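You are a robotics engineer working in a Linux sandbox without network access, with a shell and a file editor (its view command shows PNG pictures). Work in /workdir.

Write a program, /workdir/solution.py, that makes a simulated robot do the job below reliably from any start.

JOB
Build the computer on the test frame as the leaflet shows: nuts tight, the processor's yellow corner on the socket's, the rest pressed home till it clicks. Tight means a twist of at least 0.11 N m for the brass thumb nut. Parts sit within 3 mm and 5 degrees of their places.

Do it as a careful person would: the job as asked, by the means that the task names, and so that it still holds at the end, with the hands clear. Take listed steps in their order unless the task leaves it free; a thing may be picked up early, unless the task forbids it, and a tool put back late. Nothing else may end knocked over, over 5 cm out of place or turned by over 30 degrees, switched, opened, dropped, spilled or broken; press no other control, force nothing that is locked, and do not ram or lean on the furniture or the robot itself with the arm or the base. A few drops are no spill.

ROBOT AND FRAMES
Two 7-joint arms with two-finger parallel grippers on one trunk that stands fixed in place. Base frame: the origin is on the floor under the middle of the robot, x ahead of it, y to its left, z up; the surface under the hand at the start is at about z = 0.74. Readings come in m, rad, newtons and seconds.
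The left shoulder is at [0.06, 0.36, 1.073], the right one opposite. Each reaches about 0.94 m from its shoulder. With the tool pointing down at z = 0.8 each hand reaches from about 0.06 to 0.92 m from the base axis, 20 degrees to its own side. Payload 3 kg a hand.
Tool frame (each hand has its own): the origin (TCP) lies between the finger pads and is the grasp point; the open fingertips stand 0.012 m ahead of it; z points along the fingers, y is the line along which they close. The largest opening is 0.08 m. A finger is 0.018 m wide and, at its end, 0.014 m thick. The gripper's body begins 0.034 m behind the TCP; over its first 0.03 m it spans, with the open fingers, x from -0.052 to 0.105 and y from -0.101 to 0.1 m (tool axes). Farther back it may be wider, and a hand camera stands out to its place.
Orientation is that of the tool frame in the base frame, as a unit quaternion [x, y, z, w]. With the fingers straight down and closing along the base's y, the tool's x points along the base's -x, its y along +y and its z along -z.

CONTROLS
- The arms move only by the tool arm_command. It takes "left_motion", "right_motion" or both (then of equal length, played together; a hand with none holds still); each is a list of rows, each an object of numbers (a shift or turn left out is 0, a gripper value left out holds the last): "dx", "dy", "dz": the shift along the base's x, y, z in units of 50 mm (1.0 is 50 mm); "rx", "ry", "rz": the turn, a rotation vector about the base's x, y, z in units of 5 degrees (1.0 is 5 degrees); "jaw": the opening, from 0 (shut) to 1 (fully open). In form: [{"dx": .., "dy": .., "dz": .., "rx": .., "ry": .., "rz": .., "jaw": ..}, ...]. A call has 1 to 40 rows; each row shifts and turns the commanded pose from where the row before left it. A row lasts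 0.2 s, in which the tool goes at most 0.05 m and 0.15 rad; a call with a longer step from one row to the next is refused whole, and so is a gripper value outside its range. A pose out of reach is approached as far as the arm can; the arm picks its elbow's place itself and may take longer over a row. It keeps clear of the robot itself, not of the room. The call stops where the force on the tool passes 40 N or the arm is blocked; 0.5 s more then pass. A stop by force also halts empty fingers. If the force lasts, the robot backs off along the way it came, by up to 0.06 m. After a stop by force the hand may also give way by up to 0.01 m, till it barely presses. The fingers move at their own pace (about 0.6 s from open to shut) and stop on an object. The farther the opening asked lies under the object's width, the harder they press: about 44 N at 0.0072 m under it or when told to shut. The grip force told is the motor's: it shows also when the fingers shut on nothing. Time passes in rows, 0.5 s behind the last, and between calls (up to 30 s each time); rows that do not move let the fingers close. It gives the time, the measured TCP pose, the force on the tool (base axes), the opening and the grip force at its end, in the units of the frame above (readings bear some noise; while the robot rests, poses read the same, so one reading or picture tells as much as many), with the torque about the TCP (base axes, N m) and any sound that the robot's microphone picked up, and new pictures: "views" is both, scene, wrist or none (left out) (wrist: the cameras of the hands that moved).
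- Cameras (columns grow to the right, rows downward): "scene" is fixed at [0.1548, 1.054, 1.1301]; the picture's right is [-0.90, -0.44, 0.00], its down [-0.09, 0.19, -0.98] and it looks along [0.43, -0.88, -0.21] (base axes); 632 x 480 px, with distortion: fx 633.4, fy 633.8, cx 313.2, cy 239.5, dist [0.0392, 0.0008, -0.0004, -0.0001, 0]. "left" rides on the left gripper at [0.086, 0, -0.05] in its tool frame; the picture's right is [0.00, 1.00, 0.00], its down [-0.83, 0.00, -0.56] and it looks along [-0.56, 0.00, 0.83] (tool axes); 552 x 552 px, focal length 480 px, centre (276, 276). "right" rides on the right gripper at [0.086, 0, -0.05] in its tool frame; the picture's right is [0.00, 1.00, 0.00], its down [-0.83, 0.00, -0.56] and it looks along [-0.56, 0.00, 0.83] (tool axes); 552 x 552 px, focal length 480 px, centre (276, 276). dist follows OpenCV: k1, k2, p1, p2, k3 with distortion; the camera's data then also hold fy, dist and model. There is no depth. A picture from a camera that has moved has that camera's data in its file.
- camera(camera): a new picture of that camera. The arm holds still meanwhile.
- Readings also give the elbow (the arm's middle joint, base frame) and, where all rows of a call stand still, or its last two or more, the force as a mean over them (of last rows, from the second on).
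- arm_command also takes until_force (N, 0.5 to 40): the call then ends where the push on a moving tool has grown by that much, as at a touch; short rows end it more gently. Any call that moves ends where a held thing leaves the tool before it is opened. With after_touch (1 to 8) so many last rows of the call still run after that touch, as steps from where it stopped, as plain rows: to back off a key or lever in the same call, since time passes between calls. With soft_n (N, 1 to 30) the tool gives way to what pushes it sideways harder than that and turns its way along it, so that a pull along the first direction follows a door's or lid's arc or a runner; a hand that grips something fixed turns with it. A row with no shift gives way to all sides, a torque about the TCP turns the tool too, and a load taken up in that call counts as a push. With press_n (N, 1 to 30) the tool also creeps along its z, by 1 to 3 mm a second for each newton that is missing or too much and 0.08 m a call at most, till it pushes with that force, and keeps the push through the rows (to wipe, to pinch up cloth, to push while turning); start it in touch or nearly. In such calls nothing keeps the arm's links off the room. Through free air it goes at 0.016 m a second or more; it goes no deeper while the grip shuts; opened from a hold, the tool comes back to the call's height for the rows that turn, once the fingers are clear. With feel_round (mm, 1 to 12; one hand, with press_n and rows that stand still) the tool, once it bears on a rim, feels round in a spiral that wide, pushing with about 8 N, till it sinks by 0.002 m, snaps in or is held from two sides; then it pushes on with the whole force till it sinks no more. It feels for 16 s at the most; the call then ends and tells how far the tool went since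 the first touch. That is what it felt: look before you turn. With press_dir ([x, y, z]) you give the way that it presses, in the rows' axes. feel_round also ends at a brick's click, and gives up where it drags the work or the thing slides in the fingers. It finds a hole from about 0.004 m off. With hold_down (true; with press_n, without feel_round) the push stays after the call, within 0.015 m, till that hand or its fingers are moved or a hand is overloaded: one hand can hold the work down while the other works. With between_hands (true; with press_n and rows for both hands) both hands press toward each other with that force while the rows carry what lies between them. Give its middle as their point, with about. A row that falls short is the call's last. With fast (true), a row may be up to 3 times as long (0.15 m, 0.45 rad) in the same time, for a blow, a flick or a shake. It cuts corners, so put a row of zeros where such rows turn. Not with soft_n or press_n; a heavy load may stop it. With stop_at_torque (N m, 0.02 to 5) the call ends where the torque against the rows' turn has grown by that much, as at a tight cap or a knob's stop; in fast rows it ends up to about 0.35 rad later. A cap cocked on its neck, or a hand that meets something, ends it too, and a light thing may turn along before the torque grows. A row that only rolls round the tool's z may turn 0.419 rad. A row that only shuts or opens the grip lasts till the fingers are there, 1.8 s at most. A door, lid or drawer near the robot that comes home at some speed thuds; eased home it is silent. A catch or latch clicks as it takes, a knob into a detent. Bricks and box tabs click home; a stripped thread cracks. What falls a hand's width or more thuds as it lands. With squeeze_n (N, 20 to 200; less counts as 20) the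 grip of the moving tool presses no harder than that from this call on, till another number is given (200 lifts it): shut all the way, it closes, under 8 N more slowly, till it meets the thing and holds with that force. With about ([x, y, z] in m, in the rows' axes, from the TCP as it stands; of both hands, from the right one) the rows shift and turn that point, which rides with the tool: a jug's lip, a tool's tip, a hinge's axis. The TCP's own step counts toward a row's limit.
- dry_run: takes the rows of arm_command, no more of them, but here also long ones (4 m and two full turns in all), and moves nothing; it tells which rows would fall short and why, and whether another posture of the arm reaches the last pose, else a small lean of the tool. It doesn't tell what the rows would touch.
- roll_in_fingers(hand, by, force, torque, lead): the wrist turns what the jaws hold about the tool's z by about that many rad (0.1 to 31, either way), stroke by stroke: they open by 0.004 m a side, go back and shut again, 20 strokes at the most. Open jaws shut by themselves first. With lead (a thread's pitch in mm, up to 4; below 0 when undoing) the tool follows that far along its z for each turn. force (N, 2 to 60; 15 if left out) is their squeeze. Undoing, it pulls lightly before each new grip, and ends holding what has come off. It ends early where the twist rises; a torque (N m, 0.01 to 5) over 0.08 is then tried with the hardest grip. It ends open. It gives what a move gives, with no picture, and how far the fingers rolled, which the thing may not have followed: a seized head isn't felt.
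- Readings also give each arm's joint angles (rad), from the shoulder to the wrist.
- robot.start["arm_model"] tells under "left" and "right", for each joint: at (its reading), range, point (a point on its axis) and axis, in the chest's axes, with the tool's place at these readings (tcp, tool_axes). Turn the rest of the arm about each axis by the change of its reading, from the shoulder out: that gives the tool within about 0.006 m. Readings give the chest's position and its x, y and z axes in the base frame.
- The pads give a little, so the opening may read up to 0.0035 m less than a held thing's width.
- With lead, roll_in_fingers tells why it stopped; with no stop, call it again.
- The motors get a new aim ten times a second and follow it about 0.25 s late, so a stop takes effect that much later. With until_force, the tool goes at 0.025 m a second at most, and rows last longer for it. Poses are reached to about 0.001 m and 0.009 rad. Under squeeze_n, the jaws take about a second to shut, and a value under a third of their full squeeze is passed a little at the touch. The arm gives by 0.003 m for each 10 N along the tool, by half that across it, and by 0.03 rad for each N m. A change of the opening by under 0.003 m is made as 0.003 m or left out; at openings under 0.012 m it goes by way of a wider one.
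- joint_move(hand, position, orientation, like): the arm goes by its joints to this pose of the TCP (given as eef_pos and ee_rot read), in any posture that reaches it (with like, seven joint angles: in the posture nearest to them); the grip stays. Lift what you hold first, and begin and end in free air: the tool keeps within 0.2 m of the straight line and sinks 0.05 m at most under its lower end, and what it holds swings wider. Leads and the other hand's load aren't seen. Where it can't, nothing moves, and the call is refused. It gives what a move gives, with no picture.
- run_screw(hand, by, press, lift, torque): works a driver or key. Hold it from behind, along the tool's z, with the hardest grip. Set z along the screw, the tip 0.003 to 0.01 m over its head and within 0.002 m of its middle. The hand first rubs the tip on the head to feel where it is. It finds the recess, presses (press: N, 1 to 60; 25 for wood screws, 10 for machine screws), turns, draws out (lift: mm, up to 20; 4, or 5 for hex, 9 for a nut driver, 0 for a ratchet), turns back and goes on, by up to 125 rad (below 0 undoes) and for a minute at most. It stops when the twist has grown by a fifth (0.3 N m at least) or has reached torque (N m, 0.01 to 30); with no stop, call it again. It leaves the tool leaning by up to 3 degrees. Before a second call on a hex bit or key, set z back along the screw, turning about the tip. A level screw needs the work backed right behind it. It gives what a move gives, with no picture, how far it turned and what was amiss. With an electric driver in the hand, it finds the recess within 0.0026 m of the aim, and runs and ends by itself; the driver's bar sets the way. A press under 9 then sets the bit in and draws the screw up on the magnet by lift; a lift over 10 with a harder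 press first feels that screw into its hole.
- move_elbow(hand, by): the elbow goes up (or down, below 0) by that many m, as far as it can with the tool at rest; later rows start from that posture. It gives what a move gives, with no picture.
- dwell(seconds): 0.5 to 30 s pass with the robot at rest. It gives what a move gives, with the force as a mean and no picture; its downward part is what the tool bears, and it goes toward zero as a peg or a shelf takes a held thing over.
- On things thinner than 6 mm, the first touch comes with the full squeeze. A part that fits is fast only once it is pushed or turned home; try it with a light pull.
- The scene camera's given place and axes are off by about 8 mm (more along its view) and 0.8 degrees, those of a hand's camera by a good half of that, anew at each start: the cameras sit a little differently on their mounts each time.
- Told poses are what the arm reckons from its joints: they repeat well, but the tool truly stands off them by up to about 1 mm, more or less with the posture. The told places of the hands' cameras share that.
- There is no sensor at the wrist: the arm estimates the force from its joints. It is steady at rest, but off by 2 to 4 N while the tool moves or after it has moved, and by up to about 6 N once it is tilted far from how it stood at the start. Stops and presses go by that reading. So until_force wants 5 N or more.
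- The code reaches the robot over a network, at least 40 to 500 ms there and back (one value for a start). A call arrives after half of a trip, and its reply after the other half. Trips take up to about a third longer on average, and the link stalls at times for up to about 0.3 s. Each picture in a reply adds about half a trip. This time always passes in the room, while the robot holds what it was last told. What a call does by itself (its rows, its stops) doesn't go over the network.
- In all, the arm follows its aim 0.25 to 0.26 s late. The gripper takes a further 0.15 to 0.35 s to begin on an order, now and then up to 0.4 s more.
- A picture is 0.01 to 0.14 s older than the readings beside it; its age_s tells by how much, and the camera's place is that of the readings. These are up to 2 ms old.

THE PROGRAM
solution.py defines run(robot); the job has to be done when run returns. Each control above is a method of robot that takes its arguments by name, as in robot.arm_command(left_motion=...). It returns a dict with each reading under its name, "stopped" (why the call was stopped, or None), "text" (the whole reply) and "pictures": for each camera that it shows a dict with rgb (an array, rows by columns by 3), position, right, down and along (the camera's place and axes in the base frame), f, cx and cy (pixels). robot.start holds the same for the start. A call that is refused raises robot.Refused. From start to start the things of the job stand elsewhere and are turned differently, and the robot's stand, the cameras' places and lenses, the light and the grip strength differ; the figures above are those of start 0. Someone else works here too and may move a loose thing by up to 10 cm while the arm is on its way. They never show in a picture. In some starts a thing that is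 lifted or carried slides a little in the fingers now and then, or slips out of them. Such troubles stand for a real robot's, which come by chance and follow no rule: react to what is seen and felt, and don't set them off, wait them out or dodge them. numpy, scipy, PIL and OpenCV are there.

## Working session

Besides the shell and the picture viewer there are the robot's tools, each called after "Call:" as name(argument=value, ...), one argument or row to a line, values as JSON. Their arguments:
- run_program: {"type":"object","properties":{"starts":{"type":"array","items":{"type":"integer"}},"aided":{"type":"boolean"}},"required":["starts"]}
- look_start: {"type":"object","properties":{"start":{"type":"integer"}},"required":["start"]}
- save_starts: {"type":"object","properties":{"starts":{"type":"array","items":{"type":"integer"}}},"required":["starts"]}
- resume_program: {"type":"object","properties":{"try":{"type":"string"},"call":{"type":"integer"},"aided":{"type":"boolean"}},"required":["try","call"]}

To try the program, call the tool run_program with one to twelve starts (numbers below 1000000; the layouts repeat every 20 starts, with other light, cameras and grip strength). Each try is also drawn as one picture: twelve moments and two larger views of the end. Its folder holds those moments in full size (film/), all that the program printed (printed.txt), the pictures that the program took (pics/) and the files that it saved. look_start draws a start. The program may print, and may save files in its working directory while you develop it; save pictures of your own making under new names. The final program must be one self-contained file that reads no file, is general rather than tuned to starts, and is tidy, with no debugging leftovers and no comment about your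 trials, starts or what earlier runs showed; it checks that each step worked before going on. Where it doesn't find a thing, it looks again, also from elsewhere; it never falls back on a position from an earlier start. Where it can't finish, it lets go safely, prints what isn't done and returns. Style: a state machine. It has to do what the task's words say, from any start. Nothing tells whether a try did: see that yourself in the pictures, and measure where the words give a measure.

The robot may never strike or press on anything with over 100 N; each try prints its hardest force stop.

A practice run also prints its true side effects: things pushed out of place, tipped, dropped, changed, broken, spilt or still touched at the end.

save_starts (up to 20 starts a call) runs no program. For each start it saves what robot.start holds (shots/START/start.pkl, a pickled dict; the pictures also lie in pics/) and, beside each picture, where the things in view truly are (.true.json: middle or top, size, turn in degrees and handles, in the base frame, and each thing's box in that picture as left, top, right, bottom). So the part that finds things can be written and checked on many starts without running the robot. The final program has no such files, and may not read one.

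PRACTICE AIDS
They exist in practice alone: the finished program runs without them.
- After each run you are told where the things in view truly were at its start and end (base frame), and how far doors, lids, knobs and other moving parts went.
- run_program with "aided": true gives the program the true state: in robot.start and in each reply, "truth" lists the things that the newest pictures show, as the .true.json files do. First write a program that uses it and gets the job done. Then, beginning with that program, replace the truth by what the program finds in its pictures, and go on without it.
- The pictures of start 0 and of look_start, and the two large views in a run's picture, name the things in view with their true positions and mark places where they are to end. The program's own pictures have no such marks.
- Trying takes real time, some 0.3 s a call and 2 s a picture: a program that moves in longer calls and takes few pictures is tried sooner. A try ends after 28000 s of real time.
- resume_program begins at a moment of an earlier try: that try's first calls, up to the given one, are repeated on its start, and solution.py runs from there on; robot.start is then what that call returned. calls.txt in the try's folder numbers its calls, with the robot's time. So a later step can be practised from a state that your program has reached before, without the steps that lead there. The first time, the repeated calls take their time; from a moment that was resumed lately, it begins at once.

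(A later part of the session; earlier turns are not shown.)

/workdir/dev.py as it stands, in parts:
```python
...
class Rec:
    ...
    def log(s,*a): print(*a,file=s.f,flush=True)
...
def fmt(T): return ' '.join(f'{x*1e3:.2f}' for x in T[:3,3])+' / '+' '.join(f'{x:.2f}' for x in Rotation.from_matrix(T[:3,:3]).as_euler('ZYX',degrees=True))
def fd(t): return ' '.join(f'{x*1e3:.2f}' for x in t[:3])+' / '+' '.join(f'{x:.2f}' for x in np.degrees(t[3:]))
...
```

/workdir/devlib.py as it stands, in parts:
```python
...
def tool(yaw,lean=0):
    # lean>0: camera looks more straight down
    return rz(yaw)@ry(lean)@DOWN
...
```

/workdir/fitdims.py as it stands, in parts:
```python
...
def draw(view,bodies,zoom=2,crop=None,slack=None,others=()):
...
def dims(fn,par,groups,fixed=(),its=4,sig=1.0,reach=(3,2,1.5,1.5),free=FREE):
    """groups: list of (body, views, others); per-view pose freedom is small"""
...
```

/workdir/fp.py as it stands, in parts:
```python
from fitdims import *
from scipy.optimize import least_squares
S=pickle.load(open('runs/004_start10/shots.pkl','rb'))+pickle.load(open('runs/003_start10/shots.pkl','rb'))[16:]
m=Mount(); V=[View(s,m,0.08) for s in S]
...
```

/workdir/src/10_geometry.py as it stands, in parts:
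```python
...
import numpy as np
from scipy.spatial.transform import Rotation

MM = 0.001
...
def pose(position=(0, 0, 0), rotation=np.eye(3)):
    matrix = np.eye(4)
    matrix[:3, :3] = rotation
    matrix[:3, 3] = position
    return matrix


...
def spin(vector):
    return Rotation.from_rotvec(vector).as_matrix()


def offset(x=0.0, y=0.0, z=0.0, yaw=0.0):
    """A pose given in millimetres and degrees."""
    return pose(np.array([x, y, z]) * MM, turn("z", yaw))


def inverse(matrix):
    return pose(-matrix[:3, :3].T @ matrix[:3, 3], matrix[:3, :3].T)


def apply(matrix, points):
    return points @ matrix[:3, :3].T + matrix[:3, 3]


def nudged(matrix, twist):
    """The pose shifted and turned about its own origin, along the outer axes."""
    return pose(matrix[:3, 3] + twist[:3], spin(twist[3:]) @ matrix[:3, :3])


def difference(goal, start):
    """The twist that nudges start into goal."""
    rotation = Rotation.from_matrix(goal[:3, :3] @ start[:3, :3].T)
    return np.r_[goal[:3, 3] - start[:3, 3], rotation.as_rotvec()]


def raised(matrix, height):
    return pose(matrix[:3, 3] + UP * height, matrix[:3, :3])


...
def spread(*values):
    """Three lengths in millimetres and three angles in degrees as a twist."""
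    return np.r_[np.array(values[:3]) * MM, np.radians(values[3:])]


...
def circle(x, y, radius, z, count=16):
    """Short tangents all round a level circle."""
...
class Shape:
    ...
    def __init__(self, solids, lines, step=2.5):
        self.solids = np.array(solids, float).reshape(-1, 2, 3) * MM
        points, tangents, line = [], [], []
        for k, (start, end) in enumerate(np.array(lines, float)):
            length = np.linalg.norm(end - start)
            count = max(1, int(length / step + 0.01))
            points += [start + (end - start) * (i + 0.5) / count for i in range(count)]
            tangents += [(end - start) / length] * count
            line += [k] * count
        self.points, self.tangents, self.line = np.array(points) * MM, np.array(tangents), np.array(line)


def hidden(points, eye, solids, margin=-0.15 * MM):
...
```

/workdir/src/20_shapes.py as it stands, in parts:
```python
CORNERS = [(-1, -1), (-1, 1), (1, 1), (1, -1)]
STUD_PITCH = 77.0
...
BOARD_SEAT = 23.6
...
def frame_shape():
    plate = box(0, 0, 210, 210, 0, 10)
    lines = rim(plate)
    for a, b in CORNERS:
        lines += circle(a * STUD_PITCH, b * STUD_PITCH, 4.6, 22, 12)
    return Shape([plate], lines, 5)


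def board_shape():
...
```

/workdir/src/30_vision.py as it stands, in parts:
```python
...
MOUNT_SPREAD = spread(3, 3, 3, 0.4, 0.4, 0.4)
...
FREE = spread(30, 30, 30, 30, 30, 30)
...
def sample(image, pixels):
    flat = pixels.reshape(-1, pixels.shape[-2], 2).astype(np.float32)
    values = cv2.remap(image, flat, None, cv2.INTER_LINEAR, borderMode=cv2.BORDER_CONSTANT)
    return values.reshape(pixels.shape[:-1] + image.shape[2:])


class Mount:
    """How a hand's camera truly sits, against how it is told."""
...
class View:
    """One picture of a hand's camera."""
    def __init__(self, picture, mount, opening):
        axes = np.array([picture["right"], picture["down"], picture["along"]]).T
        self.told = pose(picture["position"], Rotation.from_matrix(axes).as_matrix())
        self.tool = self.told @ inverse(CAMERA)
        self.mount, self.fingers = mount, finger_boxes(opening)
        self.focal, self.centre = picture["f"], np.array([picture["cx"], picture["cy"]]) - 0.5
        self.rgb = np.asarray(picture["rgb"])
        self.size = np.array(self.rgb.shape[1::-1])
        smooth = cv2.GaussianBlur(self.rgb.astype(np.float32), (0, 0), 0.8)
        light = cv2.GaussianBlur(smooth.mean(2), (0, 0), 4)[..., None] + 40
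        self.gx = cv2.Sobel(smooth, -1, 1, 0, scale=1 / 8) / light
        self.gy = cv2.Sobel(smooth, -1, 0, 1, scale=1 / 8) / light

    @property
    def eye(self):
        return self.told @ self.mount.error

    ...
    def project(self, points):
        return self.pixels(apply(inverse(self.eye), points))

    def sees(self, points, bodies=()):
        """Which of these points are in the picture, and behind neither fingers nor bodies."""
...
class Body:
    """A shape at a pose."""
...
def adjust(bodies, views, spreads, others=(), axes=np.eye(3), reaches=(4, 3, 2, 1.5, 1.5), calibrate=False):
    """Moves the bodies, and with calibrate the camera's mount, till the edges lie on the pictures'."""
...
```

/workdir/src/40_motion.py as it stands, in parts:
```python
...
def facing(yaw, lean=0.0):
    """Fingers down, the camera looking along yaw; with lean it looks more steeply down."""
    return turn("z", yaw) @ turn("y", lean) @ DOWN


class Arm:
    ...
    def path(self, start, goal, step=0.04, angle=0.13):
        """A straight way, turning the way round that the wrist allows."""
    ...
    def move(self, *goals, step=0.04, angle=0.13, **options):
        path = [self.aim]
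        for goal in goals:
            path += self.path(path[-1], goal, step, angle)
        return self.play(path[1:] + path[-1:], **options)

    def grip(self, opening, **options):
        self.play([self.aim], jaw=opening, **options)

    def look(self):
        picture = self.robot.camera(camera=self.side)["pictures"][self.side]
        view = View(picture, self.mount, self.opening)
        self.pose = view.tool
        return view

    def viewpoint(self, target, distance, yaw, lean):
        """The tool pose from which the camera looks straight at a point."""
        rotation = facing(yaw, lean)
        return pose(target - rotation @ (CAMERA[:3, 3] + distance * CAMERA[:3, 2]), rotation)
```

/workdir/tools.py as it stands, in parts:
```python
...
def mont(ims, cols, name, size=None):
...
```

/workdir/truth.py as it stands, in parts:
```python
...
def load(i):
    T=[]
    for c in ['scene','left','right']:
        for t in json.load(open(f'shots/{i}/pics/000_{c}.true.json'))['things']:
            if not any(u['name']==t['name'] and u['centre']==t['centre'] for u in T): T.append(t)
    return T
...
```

```bash
cd /workdir && cat solution.py; cat fitdims.py; cat truth.py tools.py last.sh
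```

```text
import sys; sys.path.insert(0,'/workdir')
from dev import *
def fine(arm,goal,pts,tol=0.3e-3,tries=8):
    rng=np.random.default_rng(0)
    for i in range(tries):
        e=apply(goal,pts)-apply(arm.pose,pts); m=np.linalg.norm(e[:,:2],axis=1).max()
        arm.robot.log('   fine',np.round(e*1e3,2).tolist())
        if m<tol: return
        arm.move(nudged(arm.aim,difference(goal,arm.pose)*0.7))
@main
def run(r):
    L,R=Arm(r,'left'),Arm(r,'right')
    L.mount.error=pickle.load(open('/workdir/tmp/fb.pkl','rb'))[0]; R.mount.error=pickle.load(open('/workdir/tmp/fp2.pkl','rb'))[0]
    B=Body(board_shape(),offset(410.2,281.7,754.3,-80.7)); F=Body(frame_shape(),offset(431,-24.1,740,-86))
    R.move(pose((0.42,-0.42,1.0),facing(0)))
    L.move(pose((0.42,0.2,1.0),facing(0)))
    vs=[]
    for yaw,lean,d in [(-30,20,0.28),(30,20,0.28),(0,0,0.28)]:
        L.move(L.viewpoint(F.pose[:3,3],d,yaw,lean)); vs.append(L.look())
    adjust([F],vs,[RESTING],reaches=(6,4,3,2,1.5)); r.log('frame',fmt(F.pose),F.support)
    L.move(L.viewpoint(B.pose[:3,3],0.25,9,10)); v=L.look(); adjust([B],[v],[RESTING]); r.log('board',fmt(B.pose),B.support)
    G=pose(np.array([-73.3,0,22])*MM,facing(90))
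    g=B.pose@G
    L.move(raised(g,0.06),jaw=0.045); L.move(g,until_force=8); L.look(); L.grip(0); v=L.look()
    adjust([B],[v],[RESTING]); r.log('inhand',fmt(inverse(v.tool)@B.pose),B.support); H=inverse(v.tool)@B.pose
    L.move(raised(L.aim,0.05),step=0.02); r.dwell(seconds=1); v=L.look(); B.pose=v.tool@H
    adjust([B],[v],[FREE]); r.log('inhand',fmt(inverse(v.tool)@B.pose),B.support); H=inverse(v.tool)@B.pose
    T=F.pose@offset(z=BOARD_SEAT)
    L.move(raised(T,0.04)@inverse(H),step=0.03); L.move(raised(T,0.017)@inverse(H),step=0.01); v=L.look(); B.pose=v.tool@H
    adjust([B],[v],[FREE]); r.log('inhand',fmt(inverse(v.tool)@B.pose),B.support); H=inverse(v.tool)@B.pose
    adjust([F],[v],[spread(.5,.5,.3,.1,.1,.2)],[B]); r.log('frame',fmt(F.pose),F.support)
    T=F.pose@offset(z=BOARD_SEAT)
    holes=apply(H,np.array([[a*77,b*77,0] for a,b in CORNERS])*MM)
    fine(L,raised(T,0.016)@inverse(H),holes)
    R.move(R.viewpoint(T[:3,3]+[0,-0.03,0.01],0.27,90,-15)); v=R.look()
    B2=Body(B.shape,L.pose@H); F2=Body(F.shape,F.pose); adjust([B2,F2],[v],[FREE,FREE],reaches=(8,6,4,3,2,1.5)); r.log('by right',fmt(B2.pose),fmt(F2.pose),fmt(inverse(F2.pose)@B2.pose))
    for i in range(10):
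        if not L.move(raised(L.aim,-0.002),until_force=8): break
    L.look(); R.look()
    L.grip(0.045); L.move(raised(L.aim,0.06)); R.move(pose((0.42,-0.42,1.0),facing(0)))
    L.move(L.viewpoint(T[:3,3],0.25,0,10),jaw=0.08); v=L.look(); B.pose=T; adjust([B,F],[v],[FREE,RESTING]); r.log('board',fmt(B.pose),fmt(F.pose),B.support)
from tools import *
for f in ['10_geometry','30_vision']: exec(open(f'/workdir/src/{f}.py').read())
def draw(view,bodies,zoom=2,crop=None,slack=None,others=()):
    im=cv2.resize(view.rgb,None,fx=zoom,fy=zoom,interpolation=cv2.INTER_CUBIC)
    eye=view.eye if slack is None else view.eye@nudged(np.eye(4),slack)
    allp=[]
    for b in bodies:
        P=apply(b.pose,b.shape.points); s=view.sees(P,list(bodies)+list(others)); u=(view.pixels(apply(inverse(eye),P[s]))+0.5)*zoom-0.5; allp.append(u)
        for x,y in u: cv2.circle(im,(int(round(x*16)),int(round(y*16))),14,(255,0,255),-1,cv2.LINE_AA,4)
    if crop:
        u=np.concatenate(allp); c=((u.min(0)+u.max(0))/2).astype(int) if len(u) else np.array([276*zoom]*2); c=np.clip(c,crop//2,552*zoom-crop//2); im=im[c[1]-crop//2:c[1]+crop//2,c[0]-crop//2:c[0]+crop//2]
    return im
def dims(fn,par,groups,fixed=(),its=4,sig=1.0,reach=(3,2,1.5,1.5),free=FREE):
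    """groups: list of (body, views, others); per-view pose freedom is small"""
    keys=[k for k in par if k not in fixed]; par=dict(par); p0=dict(par)
    for it in range(its):
        solids,lines=fn(**par); sh=Shape(solids,lines)
        def pts(pp):
            L=np.array(fn(**pp)[1],float); out=[]
            for k in range(len(L)):
                n=(sh.line==k).sum(); out+=[L[k,0]+(L[k,1]-L[k,0])*(i+0.5)/n for i in range(n)]
            return np.array(out)
        D=np.stack([(pts({**par,k:par[k]+0.01})-pts(par))/0.01*MM for k in keys],-1)
        K=len(keys); A=np.eye(K)/sig**2; g=-np.array([par[k]-p0[k] for k in keys])/sig**2
        stat=np.zeros((len(lines),3))
        for body,views,others in groups:
            body.shape=sh; sl=adjust([body],views,[free],others,reaches=(reach[min(it,3)],)*2)
            n=K+6+6*len(views); M=np.zeros((n,n)); r=np.zeros(n)
            M[K:K+6,K:K+6]=np.diag(free**-2); M[K+6:,K+6:]=np.diag(np.tile(POSTURE_SPREAD,len(views))**-2); r[K+6:]=-M[K+6:,K+6:]@sl.ravel()
            for v,view in enumerate(views):
                s=view.sees(apply(body.pose,sh.points),[body]+list(others))
                if s.sum()<4: continue
                eye=view.eye@nudged(np.eye(4),sl[v]); R=reach[min(it,3)]
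                world,local,pull,shift,w=find_edges(view,eye,body,s,R); w=w/(1+(shift/(0.45*R))**2)**2
                o=pull@eye[:3,:3].T
                J=np.c_[np.einsum('ni,nik->nk',o@body.pose[:3,:3],D[s]),o,np.cross(world-body.pose[:3,3],o),-pull,-np.cross(local,pull)]
                c=np.r_[0:K+6,K+6+6*v:K+12+6*v]; M[np.ix_(c,c)]+=J.T@(J*w[:,None]); r[c]+=J.T@(w*shift)
                np.add.at(stat,sh.line[s],np.c_[w*0+1,w,w*shift])
            X=np.linalg.solve(M[K:,K:],np.c_[M[K:,:K],r[K:]]); A+=M[:K,:K]-M[:K,K:]@X[:,:K]; g+=r[:K]-M[:K,K:]@X[:,K]
        d=np.linalg.solve(A,g)
        for k,x in zip(keys,d): par[k]+=x
    sd=np.sqrt(np.diag(np.linalg.inv(A)))
    print(' '.join(f'{k}={par[k]:.2f}'+(f'(±{s:.2f})' if s>0.12 else '') for k,s in zip(keys,sd)),'| support',[round(float(b.support),2) for b,_,_ in groups][:8])
    return par,stat
from tools import *
import sys
def load(i):
    T=[]
    for c in ['scene','left','right']:
        for t in json.load(open(f'shots/{i}/pics/000_{c}.true.json'))['things']:
            if not any(u['name']==t['name'] and u['centre']==t['centre'] for u in T): T.append(t)
    return T
if __name__=='__main__':
  for i in range(20):
    T=load(i)
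    tr=[t for t in T if t['name'].startswith('beige')]
    bt=[t for t in T if t['name'].startswith('black')]
    print('--',i,[(t['name'][:5],t['centre'][:2],t['yaw']) for t in tr+bt], set(k for t in T for k in t)-{'name','centre','size','yaw','tilt','foot_top_z','box'})
    s=''
    for t in T:
        ref=bt if t['name'] in('mainboard','brass thumb nut') else tr
        if 'tray' in t['name'] or 'frame' in t['name'] or not ref: continue
        a=np.radians(ref[0]['yaw']); R=np.array([[np.cos(a),np.sin(a)],[-np.sin(a),np.cos(a)]])
        p=R@(np.array(t['centre'][:2])-ref[0]['centre'][:2])
        s+=f"{t['name'].split()[-1][:4]}({p[0]*1e3:.0f},{p[1]*1e3:.0f},{(t['yaw']-ref[0]['yaw']+180)%360-180:.0f},t{t['tilt']}) "
    print(s)
    print([t for t in T if 'yellow' in t['name']])
import numpy as np, cv2, pickle, json
from PIL import Image
def mont(ims, cols, name, size=None):
    ims=[np.asarray(Image.open(i).convert('RGB')) if isinstance(i,str) else i for i in ims]
    if size: ims=[cv2.resize(i,size,interpolation=cv2.INTER_AREA if size[0]<i.shape[1] else cv2.INTER_CUBIC) for i in ims]
    h=max(i.shape[0] for i in ims); w=max(i.shape[1] for i in ims)
    rows=(len(ims)+cols-1)//cols
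    M=np.zeros((rows*h,cols*w,3),np.uint8)
    for k,i in enumerate(ims):
        M[k//cols*h:k//cols*h+i.shape[0],k%cols*w:k%cols*w+i.shape[1]]=i
    Image.fromarray(M).save(name)
ls -d /workdir/runs/*/ | tail -${1:-1} | head -1
```

View /workdir/start0/pics/000_scene.png

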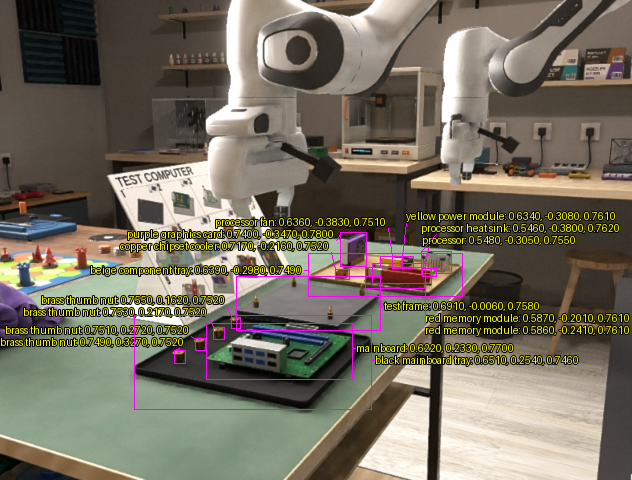

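```bash
cd /workdir && python3 -c "
from tools import *
import pickle
S=pickle.load(open('runs/003_start10/shots.pkl','rb'))
print([(i,s['hand'],s['tag']) for i,s in enumerate(S)])
mont([S[i]['rgb'] for i in (0,13,14,16,17,18)],3,'tmp/a.png')
"; cat runs/006_start10/log.txt | cut -c1-220
```

```text
[(0, 'left', 'board'), (1, 'left', 'board'), (2, 'left', 'board'), (3, 'left', 'board'), (4, 'left', 'board'), (5, 'left', 'board'), (6, 'left', 'board'), (7, 'left', 'board'), (8, 'left', 'board'), (9, 'left', 'board'), (10, 'left', 'board'), (11, 'left', 'board'), (12, 'left', 'board'), (13, 'left', 'frame'), (14, 'left', 'frame'), (15, 'left', 'frame'), (16, 'right', 'tray'), (17, 'right', 'tray'), (18, 'right', 'tray'), (19, 'right', 'tray'), (20, 'right', 'tray'), (21, 'right', 'tray'), (22, 'right', 'tray')]
#1 t=2 r arm_ motion=9 | 419.6 -419.9 1000.6 ypr 0.0 -0.1 0.0 F [0.1, 0.0, -0.4] T [0.15, -0.07, 0.11] w 80.0/0
#2 t=4 l arm_ motion=7 | 419.5 200.0 999.8 ypr 0.0 -0.1 0.0 F [0.0, 0.2, 0.3] T [-0.02, 0.06, -0.08] w 80.0/0
#3 t=6 l arm_ motion=7 | 426.1 -21.6 935.5 ypr -30.1 20.2 0.1 F [0.1, -0.3, -1.1] T [0.26, 0.17, -0.16] w 80.0/0
#4 shot 0 left 
#5 t=9 l arm_ motion=10 | 426.4 -25.9 935.5 ypr 29.8 19.9 -0.2 F [1.7, -0.7, -0.4] T [0.04, 0.3, -0.24] w 80.0/0
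#6 shot 1 left 
#7 t=11 l arm_ motion=6 | 359.5 -24.1 921.6 ypr -0.2 0.1 -0.2 F [1.0, 0.0, -0.7] T [0.07, 0.09, -0.1] w 80.0/0
#8 shot 2 left 
frame 431.20 -23.97 738.59 / -85.44 0.12 0.29 0.4592409150048436
#9 t=13 l arm_ motion=9 | 384.2 278.1 919.1 ypr 8.9 10.0 0.1 F [0.2, -1.8, -0.6] T [0.21, 0.09, -0.16] w 80.0/0
#10 shot 3 left 
board 410.03 281.74 754.33 / -80.72 0.23 -0.13 0.6959487594070227
#11 t=15 l arm_ motion=4 | 398.6 354.5 837.5 ypr 9.1 0.2 0.2 F [0.4, -1.4, 0.1] T [0.17, 0.04, -0.03] w 44.9/0
#12 t=18 l arm_ motion=3 _force=8 | 399.0 353.3 782.4 ypr 9.2 0.2 0.2 F [-0.3, 0.5, -0.1] T [-0.03, 0.04, 0.06] w 44.9/0 stopped in row 3 (left hand): the force on the tool changed by as much as was asked; the commanded 
#13 shot 4 left 
#14 t=19 l arm_ motion=1 | 398.9 353.3 782.4 ypr 9.1 0.2 0.2 F [-0.3, 0.8, 1.8] T [0.15, 0.33, -0.04] w 23.8/26
#15 shot 5 left 
inhand 1.17 -71.79 27.73 / -90.54 -0.00 -179.67 0.143801695615873
#16 t=21 l arm_ motion=4 | 398.4 353.6 832.4 ypr 9.2 0.2 0.4 F [0.7, -1.0, -3.2] T [0.38, 0.09, -0.25] w 23.8/26
#17 t=22 r dwel econds=1 | 420.0 -419.5 1000.2 ypr 0.0 0.0 0.0 F [-0.7, 0.2, -1.0] T [0.14, -0.09, 0.12] w 80.0/0
#18 shot 6 left 
inhand 1.16 -71.77 27.63 / -90.52 -0.19 -179.30 0.20030218222967686
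#19 t=25 l arm_ motion=12 | 427.3 47.5 830.0 ypr 4.1 0.3 0.0 F [-0.4, 0.1, -3.9] T [0.19, 0.0, -0.02] w 23.8/26
#20 t=27 l arm_ motion=4 | 427.2 47.9 806.9 ypr 4.1 0.3 0.0 F [0.4, -0.5, -2.5] T [0.19, 0.08, 0.02] w 23.8/26
#21 shot 7 left 
inhand 1.27 -71.87 27.66 / -90.41 -0.22 -179.32 0.24662759800537923
frame 431.22 -24.18 738.57 / -85.43 0.12 0.29 0.6042002047168241
   fine [[-0.83, -0.48, -1.52], [-0.83, -0.45, -1.17], [-0.8, -0.45, -0.88], [-0.8, -0.48, -1.23]]
#22 t=28 l arm_ motion=2 | 427.1 46.9 805.8 ypr 4.1 0.3 0.0 F [0.2, -1.1, -2.9] T [0.34, 0.08, -0.01] w 23.8/26
   fine [[0.21, 0.58, -0.06], [0.21, 0.69, -0.17], [0.32, 0.7, 0.13], [0.32, 0.58, 0.25]]
#23 t=29 l arm_ motion=2 | 427.2 48.0 806.2 ypr 4.1 0.3 0.0 F [0.2, -0.9, -3.2] T [0.38, 0.02, -0.07] w 23.8/26
   fine [[0.11, -0.52, -0.46], [0.11, -0.41, -0.57], [0.22, -0.4, -0.27], [0.22, -0.52, -0.15]]
#24 t=30 l arm_ motion=2 | 427.1 48.0 806.2 ypr 4.1 0.3 0.0 F [0.3, -0.8, -2.9] T [0.37, 0.04, -0.07] w 23.8/26
   fine [[0.21, -0.52, -0.46], [0.21, -0.41, -0.57], [0.32, -0.4, -0.27], [0.32, -0.52, -0.15]]
#25 t=31 l arm_ motion=2 | 427.1 47.3 805.6 ypr 4.2 0.4 -0.2 F [-0.2, -1.1, -3.2] T [0.43, 0.11, -0.06] w 23.8/26
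   fine [[0.2, 0.45, 0.15], [0.22, 0.25, 0.06], [0.03, 0.23, -0.25], [0.0, 0.43, -0.16]]
#26 t=32 l arm_ motion=2 | 427.1 47.3 805.6 ypr 4.2 0.4 -0.2 F [-0.4, -1.0, -3.2] T [0.42, 0.09, -0.04] w 23.8/26
   fine [[0.2, 0.45, 0.15], [0.22, 0.25, 0.06], [0.03, 0.23, -0.25], [0.0, 0.43, -0.16]]
#27 t=32 l arm_ motion=2 | 427.1 47.3 805.6 ypr 4.2 0.4 -0.2 F [-0.3, -1.0, -3.0] T [0.43, 0.1, -0.04] w 23.8/26
   fine [[0.2, 0.45, 0.15], [0.22, 0.25, 0.06], [0.03, 0.23, -0.25], [0.0, 0.43, -0.16]]
#28 t=33 l arm_ motion=2 | 428.5 48.2 805.7 ypr 4.2 0.4 -0.2 F [0.0, -0.7, -3.4] T [0.34, 0.07, -0.1] w 23.8/26
   fine [[-1.2, -0.45, 0.05], [-1.18, -0.65, -0.04], [-1.37, -0.67, -0.35], [-1.4, -0.47, -0.26]]
#29 t=34 l arm_ motion=2 | 427.0 47.3 805.7 ypr 3.7 0.3 0.0 F [0.7, -0.9, -3.1] T [0.31, 0.21, -0.17] w 23.8/26
#30 t=38 r arm_ motion=14 | 431.4 -161.9 921.8 ypr 90.1 -14.9 -0.0 F [0.0, -1.1, -0.4] T [0.24, -0.1, 0.14] w 80.0/0
#31 shot 8 right 
by right 430.71 -24.77 777.74 / -86.36 0.05 -0.28 428.55 -22.41 739.58 / -85.50 0.55 -0.13 2.16 1.89 38.20 / -0.86 -0.49 -0.14
#32 t=39 l arm_ motion=2 _force=8 | 427.1 47.5 805.3 ypr 3.6 0.3 0.0 F [-0.2, -0.9, -0.3] T [-0.1, -0.09, -0.14] w 23.8/26
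#33 t=40 l arm_ motion=2 _force=8 | 427.0 48.1 805.4 ypr 3.7 0.3 0.0 F [0.5, -1.3, -2.8] T [0.24, 0.11, -0.03] w 23.8/26 stopped in row 2 (left hand): the force on the tool changed by as much as was asked; the commanded 
#34 shot 9 left 
#35 shot 10 right 
#36 t=41 l arm_ motion=1 | 427.2 47.9 805.5 ypr 3.7 0.3 0.0 F [0.4, -1.2, -0.1] T [0.0, 0.12, -0.11] w 44.9/0
#37 t=42 l arm_ motion=3 | 427.3 47.6 864.9 ypr 3.6 0.3 0.0 F [-0.3, -1.1, -0.3] T [0.16, 0.05, -0.08] w 44.9/0
#38 t=46 r arm_ motion=14 | 419.1 -419.6 1000.0 ypr 0.1 0.1 0.0 F [0.1, 0.4, 0.3] T [0.22, -0.02, 0.12] w 80.0/0
#39 t=47 l arm_ motion=4 | 404.4 -24.2 926.5 ypr 0.1 9.8 -0.1 F [0.4, -0.7, -1.5] T [0.03, 0.17, -0.22] w 80.0/0
#40 shot 11 left 
board 430.77 -24.37 762.64 / -85.43 0.22 0.65 431.21 -23.53 738.59 / -85.43 0.09 0.10 0.170307155300001
```

View /workdir/tmp/a.png

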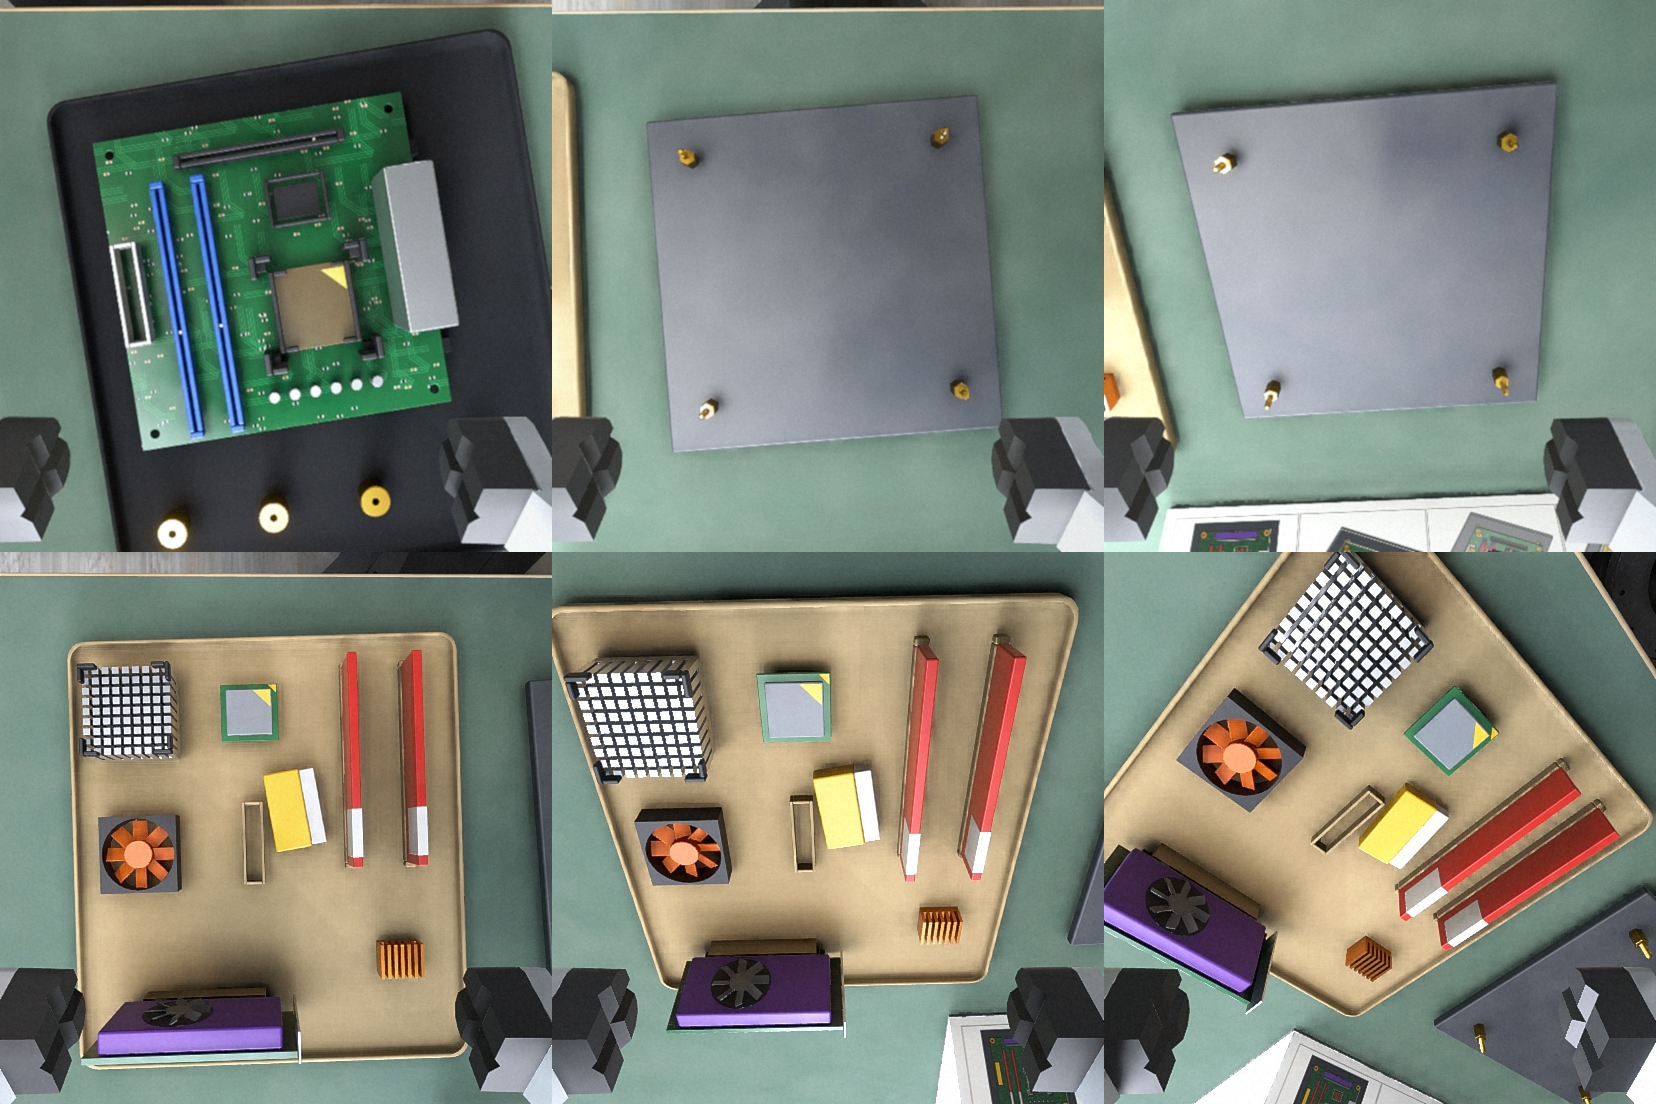

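```bash
cd /workdir && cat > fc.py <<'EOF'
from fitdims import *
exec(open('src/20_shapes.py').read())
from dev import fmt,fd
S=pickle.load(open('runs/003_start10/shots.pkl','rb')); S6=pickle.load(open('runs/006_start10/shots.pkl','rb'))
m=Mount(); m.error=nudged(np.eye(4),np.array([3.86e-3,2.63e-3,-1.24e-3,2e-3,-0.5e-3,-11e-3]))
bv=[View(s,m,0.08) for s in S[:13]]+[View(S6[3],m,0.08)]
fv=[View(s,m,0.08) for s in S[13:16]]+[View(s,m,0.08) for s in S6[:3]]
B=Body(board_shape(),offset(410.2,281.7,754.3,-80.7)); F=Body(frame_shape(),offset(429.5,-24.8,740,-86))
def frame(w,top,bot,p,r,h):
    plate=box(0,0,w,w,bot,top); lines=rim(plate)+rim(plate,0)
    for a,b in CORNERS: lines+=circle(a*p,b*p,r,h,12)
    return [plate],lines
par=dict(w=210,top=10,bot=0,p=77,r=4.6,h=22)
for it in range(3):
    adjust([B,F],bv+fv,[RESTING*3,RESTING],reaches=(6,4,3,2,1.5,1.5),calibrate=True)
    print(fd(difference(m.error,np.eye(4))),'|',fmt(B.pose),B.support,'|',fmt(F.pose),F.support)
    par,st=dims(frame,par,[(F,fv,[])],fixed=('bot',),free=spread(5,5,0.01,.05,.05,3),sig=2)
ims=[]
for v in fv:
    im=draw(v,[F],zoom=4)
    for a,b in CORNERS[:2]:
        u=((v.project(apply(F.pose,np.array([[a*77,b*77,24]])*MM))[0]+0.5)*4).astype(int); u=np.clip(u,100,2108)
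        ims.append(im[u[1]-100:u[1]+100,u[0]-100:u[0]+100])
mont(ims,6,'tmp/a.png')
EOF
python3 fc.py
```

```text
5.15 3.00 -1.04 / 0.17 -0.33 -0.14 | 410.34 281.78 754.57 / -80.61 0.16 -0.14 0.6663090969266314 | 430.78 -24.78 738.81 / -85.48 0.69 0.25 0.4199250289352374
w=207.29(±0.27) top=12.69(±0.34) p=76.75(±0.13) r=4.30 h=24.32(±0.38) | support [0.44]
5.38 2.82 -0.83 / 0.14 -0.37 -0.09 | 410.37 281.68 754.52 / -80.67 0.12 -0.13 0.666705075076844 | 430.34 -23.66 738.58 / -85.39 0.07 0.22 0.4705378202168882
w=207.16(±0.24) top=13.15(±0.30) p=76.95 r=4.33 h=24.62(±0.33) | support [0.48]
5.42 2.77 -0.83 / 0.12 -0.38 -0.09 | 410.37 281.67 754.52 / -80.67 0.12 -0.12 0.666386204368849 | 430.24 -23.61 738.26 / -85.42 0.01 0.39 0.455915919724529
w=207.32(±0.24) top=13.25(±0.30) p=77.05 r=4.34 h=24.73(±0.33) | support [0.48]
```

View /workdir/tmp/a.png

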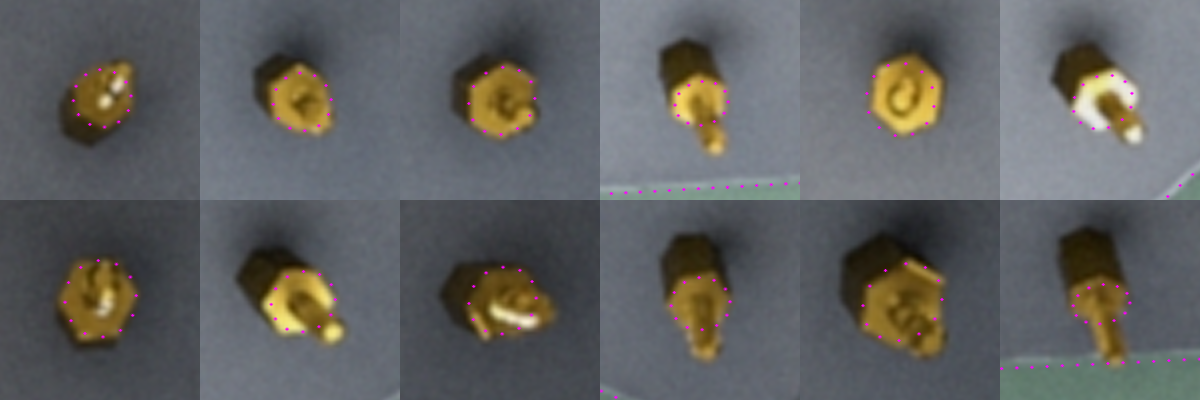

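```bash
cd /workdir && cat >> src/30_vision.py <<'EOF'


def lattice(axes, step, reach):
    """All twists along and about the axes within reach (millimetres and degrees, six values each)."""
    ticks = [np.arange(-int(r / s), int(r / s) + 1) * s if r else [0.0] for s, r in zip(step, reach)]
    grid = np.stack(np.meshgrid(*ticks), -1).reshape(-1, 6)
    return np.c_[grid[:, :3] @ axes.T * MM, np.radians(grid[:, 3:]) @ axes.T]


def edge_scores(body, view, twists, others=(), limit=260):
    """How well the body's edges meet the picture's after each of the twists."""
    seen = np.flatnonzero(view.sees(apply(body.pose, body.shape.points), [body, *others]))
    if len(seen) < 8:
        return np.zeros(len(twists))
    seen = seen[np.linspace(0, len(seen) - 1, min(limit, len(seen))).astype(int)]
    back = inverse(view.eye)
    arms = body.shape.points[seen] @ body.pose[:3, :3].T
    local = apply(back, arms + body.pose[:3, 3])
    along = view.pixels(local + body.shape.tangents[seen] @ (back @ body.pose)[:3, :3].T * 1e-4) - view.pixels(local)
    along = (along / (np.linalg.norm(along, axis=1, keepdims=True) + 1e-12)).astype(np.float32)
    scores = []
    for part in np.array_split(twists, len(twists) // 2000 + 1):
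        moved = arms @ (back[:3, :3] @ spin(part[:, 3:])).transpose(0, 2, 1)
        spots = view.pixels(moved + apply(back, part[:, :3] + body.pose[:3, 3])[:, None])
        xx, xy, yy = np.moveaxis(sample(view.tensor, spots), -1, 0)
        across = xx * along[:, 1] ** 2 - 2 * xy * along[:, 0] * along[:, 1] + yy * along[:, 0] ** 2
        scores.append((across ** 2 / ((xx + yy + 0.04 ** 2) * (xx + yy) + 1e-12)).mean(1))
    return np.concatenate(scores)


def search(body, views, reach, sigma, others=(), axes=np.eye(3), tries=3):
    """Finds the body within reach of where it is believed to be, and fits it there."""
    step = 1.7 * min(np.linalg.norm(v.eye[:3, 3] - body.pose[:3, 3]) / v.focal for v in views)
    twists = lattice(axes, [step / MM] * 3 + [np.degrees(step / body.shape.radius)] * 3, reach)
    scores = sum(edge_scores(body, view, twists, others) for view in views)
    fits = []
    for _ in range(tries):
        best = twists[scores.argmax()]
        fits.append(Body(body.shape, nudged(body.pose, best)))
        adjust(fits[-1:], views, [sigma], others, axes, reaches=(3, 2, 1.5, 1.5))
        gap = (twists - best) * np.repeat([1, body.shape.radius], 3)
        scores[np.linalg.norm(gap, axis=1) < 2.5 * step] = 0
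    best = max(fits, key=lambda fit: fit.support)
    body.pose, body.support = best.pose, best.support
    return body.support


def calibrate(body, views):
    """Works out how the camera sits on the hand from several pictures of a resting body."""
    mount, marks, seen = views[0].mount, body.shape.points[::7], []
    for view in views:
        fit = Body(body.shape, body.pose)
        search(fit, [view], (12, 12, 0, 0, 0, 1.5), FREE)
        adjust([fit], [view], [FREE])
        if fit.support > 0.35:
            visible = marks[view.sees(apply(fit.pose, marks))]
            seen.append((view, visible, view.project(apply(fit.pose, visible))))

    def misfit(values):
        error, place = nudged(np.eye(4), values[:6]), nudged(body.pose, values[6:])
        return np.concatenate([values[:6] / MOUNT_SPREAD] + [
            (view.pixels(apply(inverse(view.told @ error) @ place, points)) - pixels).ravel() / 3
            for view, points, pixels in seen])

    if len(seen) < 4:
        return False
    values = least_squares(misfit, np.zeros(12), x_scale=0.001, loss="soft_l1").x
    mount.error, body.pose = nudged(np.eye(4), values[:6]), nudged(body.pose, values[6:])
    adjust([body], [view for view, _, _ in seen], [FREE], calibrate=True)
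    return body.support > 0.35
EOF
python3 - <<'EOF'
import re
s=open('/workdir/src/30_vision.py').read()
s=s.replace("""        self.gy = cv2.Sobel(smooth, -1, 0, 1, scale=1 / 8) / light
""","""        self.gy = cv2.Sobel(smooth, -1, 0, 1, scale=1 / 8) / light
        self.tensor = np.dstack([(a * b).sum(2) for a, b in ((self.gx, self.gx), (self.gx, self.gy), (self.gy, self.gy))])
""")
open('/workdir/src/30_vision.py','w').write(s)
s=open('/workdir/src/10_geometry.py').read()
s=s.replace("from scipy.spatial","from scipy.optimize import least_squares\nfrom scipy.spatial")
s=s.replace("""np.array(tangents), np.array(line)
""","""np.array(tangents), np.array(line)
        self.radius = np.sqrt((self.points ** 2).sum(1).mean())
""")
open('/workdir/src/10_geometry.py','w').write(s)
EOF
cat > fc.py <<'EOF'
from fitdims import *
exec(open('src/20_shapes.py').read())
from dev import fmt,fd
import time
S=pickle.load(open('runs/003_start10/shots.pkl','rb')); S6=pickle.load(open('runs/006_start10/shots.pkl','rb'))
for sel in [range(13),range(0,13,2),range(1,13,2)]:
    m=Mount(); t=time.time()
    bv=[View(S[i],m,0.08) for i in sel]+[View(S6[i],m,S6[i]['width']) for i in (3,4)]
    B=Body(board_shape(),offset(411,281,754.3,-81))
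    print(calibrate(B,bv),fd(difference(m.error,np.eye(4))),'|',fmt(B.pose),B.support,time.time()-t)
for i in (5,6,7,9):
    v=View(S6[i],m,S6[i]['width']); b=Body(B.shape,v.tool@inverse(pose(np.array([-73.3,0,28])*MM,facing(90)))); t=time.time()
    search(b,[v],(3,3,1,0,0,1.5),FREE); adjust([b],[v],[FREE]); print(fmt(inverse(b.pose)@v.tool),b.support,time.time()-t)
print([t for t in json.load(open('shots/10/pics/000_scene.true.json'))['things'] if 'frame' in t['name'] or 'mainboard'==t['name']])
EOF
python3 fc.py
```

```text
True 5.31 2.61 -0.48 / 0.14 -0.36 -0.14 | 410.31 281.69 754.12 / -80.62 0.13 -0.14 0.6621602043707067 5.308149099349976
True 5.51 2.19 0.02 / 0.14 -0.43 -0.03 | 409.99 281.53 753.51 / -80.73 0.12 -0.14 0.6600609537876165 2.6234567165374756
True 5.38 2.74 -0.39 / 0.13 -0.32 -0.17 | 410.72 281.88 754.12 / -80.60 0.16 -0.12 0.665857503224313 2.5620367527008057Traceback (most recent call last):
  File "/workdir/fc.py", line 12, in <module>
    v=View(S6[i],m,S6[i]['width']); b=Body(B.shape,v.tool@inverse(pose(np.array([-73.3,0,28])*MM,facing(90)))); t=time.time()
                                                                                                 ^^^^^^
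NameError: name 'facing' is not defined
```

```bash
cd /workdir && sed -i 's/^from dev import fmt,fd/from dev import fmt,fd,facing/; s/for sel in .*/for sel in [range(13)]:/' fc.py && python3 fc.py; python3 - <<'EOF'
import pickle,sys
sys.path.insert(0,'/workdir')
from dev import *
S=pickle.load(open('/workdir/runs/003_start10/shots.pkl','rb'))
for s in S[:16]:
    v=View(s,Mount(),.08); print(fmt(v.tool@pose(rotation=DOWN)))
EOF
```

```text
True 5.31 2.61 -0.48 / 0.14 -0.36 -0.14 | 410.31 281.69 754.12 / -80.62 0.13 -0.14 0.6621602043707067 5.729640245437622
-73.22 0.45 28.39 / -89.78 -0.24 179.44 0.4605255238303897 0.14475655555725098
-73.21 -0.50 28.76 / -89.92 0.70 179.60 0.43035245398799316 0.09824013710021973
-73.13 -0.23 28.54 / -90.09 0.59 179.77 0.5554817323843955 0.10171175003051758
-73.17 -0.23 28.51 / -90.16 0.35 -179.94 0.5280642996591227 0.1120150089263916
[{'name': 'test frame', 'centre': [0.429, -0.025, 0.758], 'size': [0.21, 0.21, 0.036], 'yaw': -86.0, 'tilt': 0, 'foot_top_z': [0.74, 0.776], 'box': [232, 231, 390, 314]}, {'name': 'mainboard', 'centre': [0.409, 0.281, 0.77], 'size': [0.17, 0.17, 0.034], 'yaw': -81.0, 'tilt': 0, 'foot_top_z': [0.753, 0.787], 'box': [212, 178, 313, 227]}]
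453.25 280.37 925.27 / -0.15 34.25 -0.14
453.29 280.66 866.24 / -0.11 34.29 -0.06
360.78 281.25 902.98 / 0.57 0.01 0.22
374.51 316.17 903.99 / -45.06 0.07 -0.16
411.44 329.90 903.06 / -90.06 0.23 -0.42
409.50 238.68 885.35 / -89.54 33.88 0.63
442.99 319.19 904.37 / -130.45 0.02 -0.03
402.18 294.38 890.75 / -59.44 10.13 0.02
396.02 281.44 890.87 / -0.10 10.35 -0.26
375.43 246.42 903.74 / 45.07 -0.03 0.03
408.98 231.18 903.77 / 89.97 0.02 0.07
417.60 288.83 892.42 / 44.95 20.25 -0.07
326.65 280.53 953.09 / 0.29 -0.06 0.23
471.78 -24.95 961.98 / -0.14 34.23 -0.05
382.69 -25.09 958.12 / 0.15 10.38 -0.11
396.10 9.16 959.57 / -45.15 10.04 0.20
```

```bash
cd /workdir && python3 - <<'EOF'
s=open('src/20_shapes.py').read()
s=s.replace("""    plate = box(0, 0, 210, 210, 0, 10)
    lines = rim(plate)
    for a, b in CORNERS:
        lines += circle(a * STUD_PITCH, b * STUD_PITCH, 4.6, 22, 12)""","""    plate = box(0, 0, 208.5, 208.5, 0, 11)
    lines = rim(plate)
    for a, b in CORNERS:
        lines += circle(a * STUD_PITCH, b * STUD_PITCH, 4.3, 23, 12)""")
open('src/20_shapes.py','w').write(s)
EOF
cat > solution.py <<'EOF'
import sys; sys.path.insert(0,'/workdir')
from dev import *
@main
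def run(r):
    L,R=Arm(r,'left'),Arm(r,'right')
    B=Body(board_shape(),offset(409,281,754.3,-81)); F=Body(frame_shape(),offset(429,-25,740,-86))
    R.move(pose((0.42,-0.42,1.0),facing(0)))
    L.move(pose((0.42,0.25,1.0),facing(0)))
    vs=[]; r.tag='cal'
    for dx,dy,yaw,lean,d in [(0,0,0,30,.28),(0,.06,0,0,.25),(0,-.06,0,0,.25),(0,0,60,10,.22),(0,0,-50,10,.22),(0,0,-110,15,.25),(0,0,0,0,.17)]:
        L.move(L.viewpoint(B.pose[:3,3]+[dx,dy,0],d,yaw,lean)); vs.append(L.look())
    r.log(calibrate(B,vs),fd(difference(L.mount.error,np.eye(4))),fmt(B.pose),B.support)
    pickle.dump(L.mount.error,open('/workdir/tmp/L10.pkl','wb'))
    vs=[]; r.tag='frame'
    for yaw,lean,d in [(4,34,0.27),(4,0,0.28),(-86,34,0.27),(-86,0,0.28)]:
        L.move(L.viewpoint(F.pose[:3,3],d,yaw,lean)); vs.append(L.look())
        f=Body(F.shape,F.pose); search(f,vs[-1:],(5,5,0,0,0,2),RESTING); r.log('frame',fmt(f.pose),f.support)
    search(F,vs,(5,5,0,0,0,2),RESTING); r.log('frame',fmt(F.pose),F.support)
    r.tag='stud'
    for a,b,yaw,lean in [(-1,1,4,0),(-1,1,4,-20),(-1,1,-86,-20),(-1,1,-86,30)]:
        L.move(raised(L.aim,0.02),L.viewpoint(apply(F.pose,np.array([a*77,b*77,25])*MM),0.14,yaw,lean)); L.look()
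    r.tag='pick'
    L.move(raised(L.aim,0.08),L.viewpoint(B.pose[:3,3],0.25,9,10)); v=L.look(); search(B,[v],(3,3,0,0,0,1),RESTING); r.log('board',fmt(B.pose),B.support)
    G=pose(np.array([-73.3,0,29])*MM,facing(90))
    g=B.pose@G
    L.move(raised(g,0.06),jaw=0.045); L.move(g,step=0.015); L.grip(0); v=L.look()
    search(B,[v],(2,2,0,0,0,1),FREE); r.log('inhand',fmt(inverse(B.pose)@v.tool),B.support); H=inverse(v.tool)@B.pose
    L.move(raised(L.aim,0.05),step=0.02)
    T=F.pose@offset(z=BOARD_SEAT)
    L.move(raised(T,0.04)@inverse(H),step=0.03); L.move(raised(T,0.018)@inverse(H),step=0.01); v=L.look(); B.pose=v.tool@H
    search(B,[v],(2,2,0,0,0,1),FREE); adjust([B],[v],[FREE]); r.log('inhand',fmt(inverse(B.pose)@v.tool),B.support); H=inverse(v.tool)@B.pose
    R.move(R.viewpoint(T[:3,3]+[0,-0.03,0.01],0.27,90,-15)); R.mount.error=pickle.load(open('/workdir/tmp/fp2.pkl','rb'))[0]
    def byright():
        v=R.look(); B2=Body(B.shape,L.pose@H); F2=Body(F.shape,F.pose); search(B2,[v],(4,4,0,0,0,1),FREE);  search(F2,[v],(4,4,0,0,0,1),RESTING,[B2]); r.log('by right',fmt(inverse(F2.pose)@B2.pose),'by left',fmt(inverse(F.pose)@L.pose@H))
    byright()
    L.move(raised(T,0.018)@inverse(H)@offset(y=0)); L.look(); byright()
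    for i in range(10):
        if not L.move(raised(L.aim,-0.002),until_force=8): break
    L.look(); byright()
    L.grip(0.045); L.move(raised(L.aim,0.06)); byright(); R.move(pose((0.42,-0.42,1.0),facing(0)))
    L.move(L.viewpoint(T[:3,3],0.25,0,10),jaw=0.08); v=L.look(); B.pose=T; search(B,[v],(3,3,2,0,0,1),FREE); r.log('board',fmt(B.pose),fmt(F.pose),B.support)
EOF
```

```text
(no output)
```

Call:
run_program(
  starts=[10],
)

```text
start 10: the program ran to its end; ended at 77 s after 58 calls; force stops 0; side effects: none; picture: runs/007_start10/film.png
truly, at the start (base frame, m): test frame middle [0.429, -0.025, 0.758], turned -86.0 degrees; mainboard middle [0.409, 0.281, 0.77], turned -81.0 degrees; processor middle [0.355, -0.324, 0.755], turned -88.0 degrees; brass thumb nut middle [0.523, 0.391, 0.752], turned -81.0 degrees; brass thumb nut middle [0.532, 0.337, 0.752], turned -81.0 degrees; brass thumb nut middle [0.541, 0.282, 0.752], turned -81.0 degrees; brass thumb nut middle [0.549, 0.228, 0.752], turned -81.0 degrees; processor heat sink middle [0.359, -0.399, 0.762], turned -88.0 degrees; processor fan middle [0.449, -0.397, 0.751], turned -88.0 degrees; copper chipset cooler middle [0.518, -0.224, 0.752], turned -88.0 degrees; yellow power module middle [0.419, -0.294, 0.75], turned 101.0 degrees; red memory module middle [0.388, -0.218, 0.761], turned -88.0 degrees; red memory module middle [0.389, -0.258, 0.761], turned -88.0 degrees; purple graphics card middle [0.55, -0.354, 0.78], turned -88.0 degrees; black mainboard tray middle [0.436, 0.306, 0.746], turned -81.0 degrees; computer leaflet middle [0.723, 0.019, 0.873], turned -86.0 degrees
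truly, at the end (base frame, m): test frame middle [0.429, -0.025, 0.758], turned -86.0 degrees; mainboard middle [0.429, -0.023, 0.793], turned -86.0 degrees; processor middle [0.355, -0.324, 0.755], turned -88.0 degrees; brass thumb nut middle [0.532, 0.337, 0.752], turned -81.0 degrees; brass thumb nut middle [0.541, 0.282, 0.752], turned -81.0 degrees; brass thumb nut middle [0.549, 0.228, 0.752], turned -81.0 degrees; processor heat sink middle [0.359, -0.399, 0.762], turned -88.0 degrees; processor fan middle [0.449, -0.397, 0.751], turned -88.0 degrees; copper chipset cooler middle [0.518, -0.224, 0.752], turned -88.0 degrees; yellow power module middle [0.419, -0.294, 0.75], turned 101.0 degrees; red memory module middle [0.388, -0.218, 0.761], turned -88.0 degrees; red memory module middle [0.389, -0.258, 0.761], turned -88.0 degrees; purple graphics card middle [0.55, -0.354, 0.78], turned -88.0 degrees; beige component tray middle [0.446, -0.312, 0.749], turned -88.0 degrees; computer leaflet middle [0.723, 0.019, 0.873], turned -86.0 degrees; black mainboard tray middle [0.436, 0.306, 0.746], turned -81.0 degrees
```

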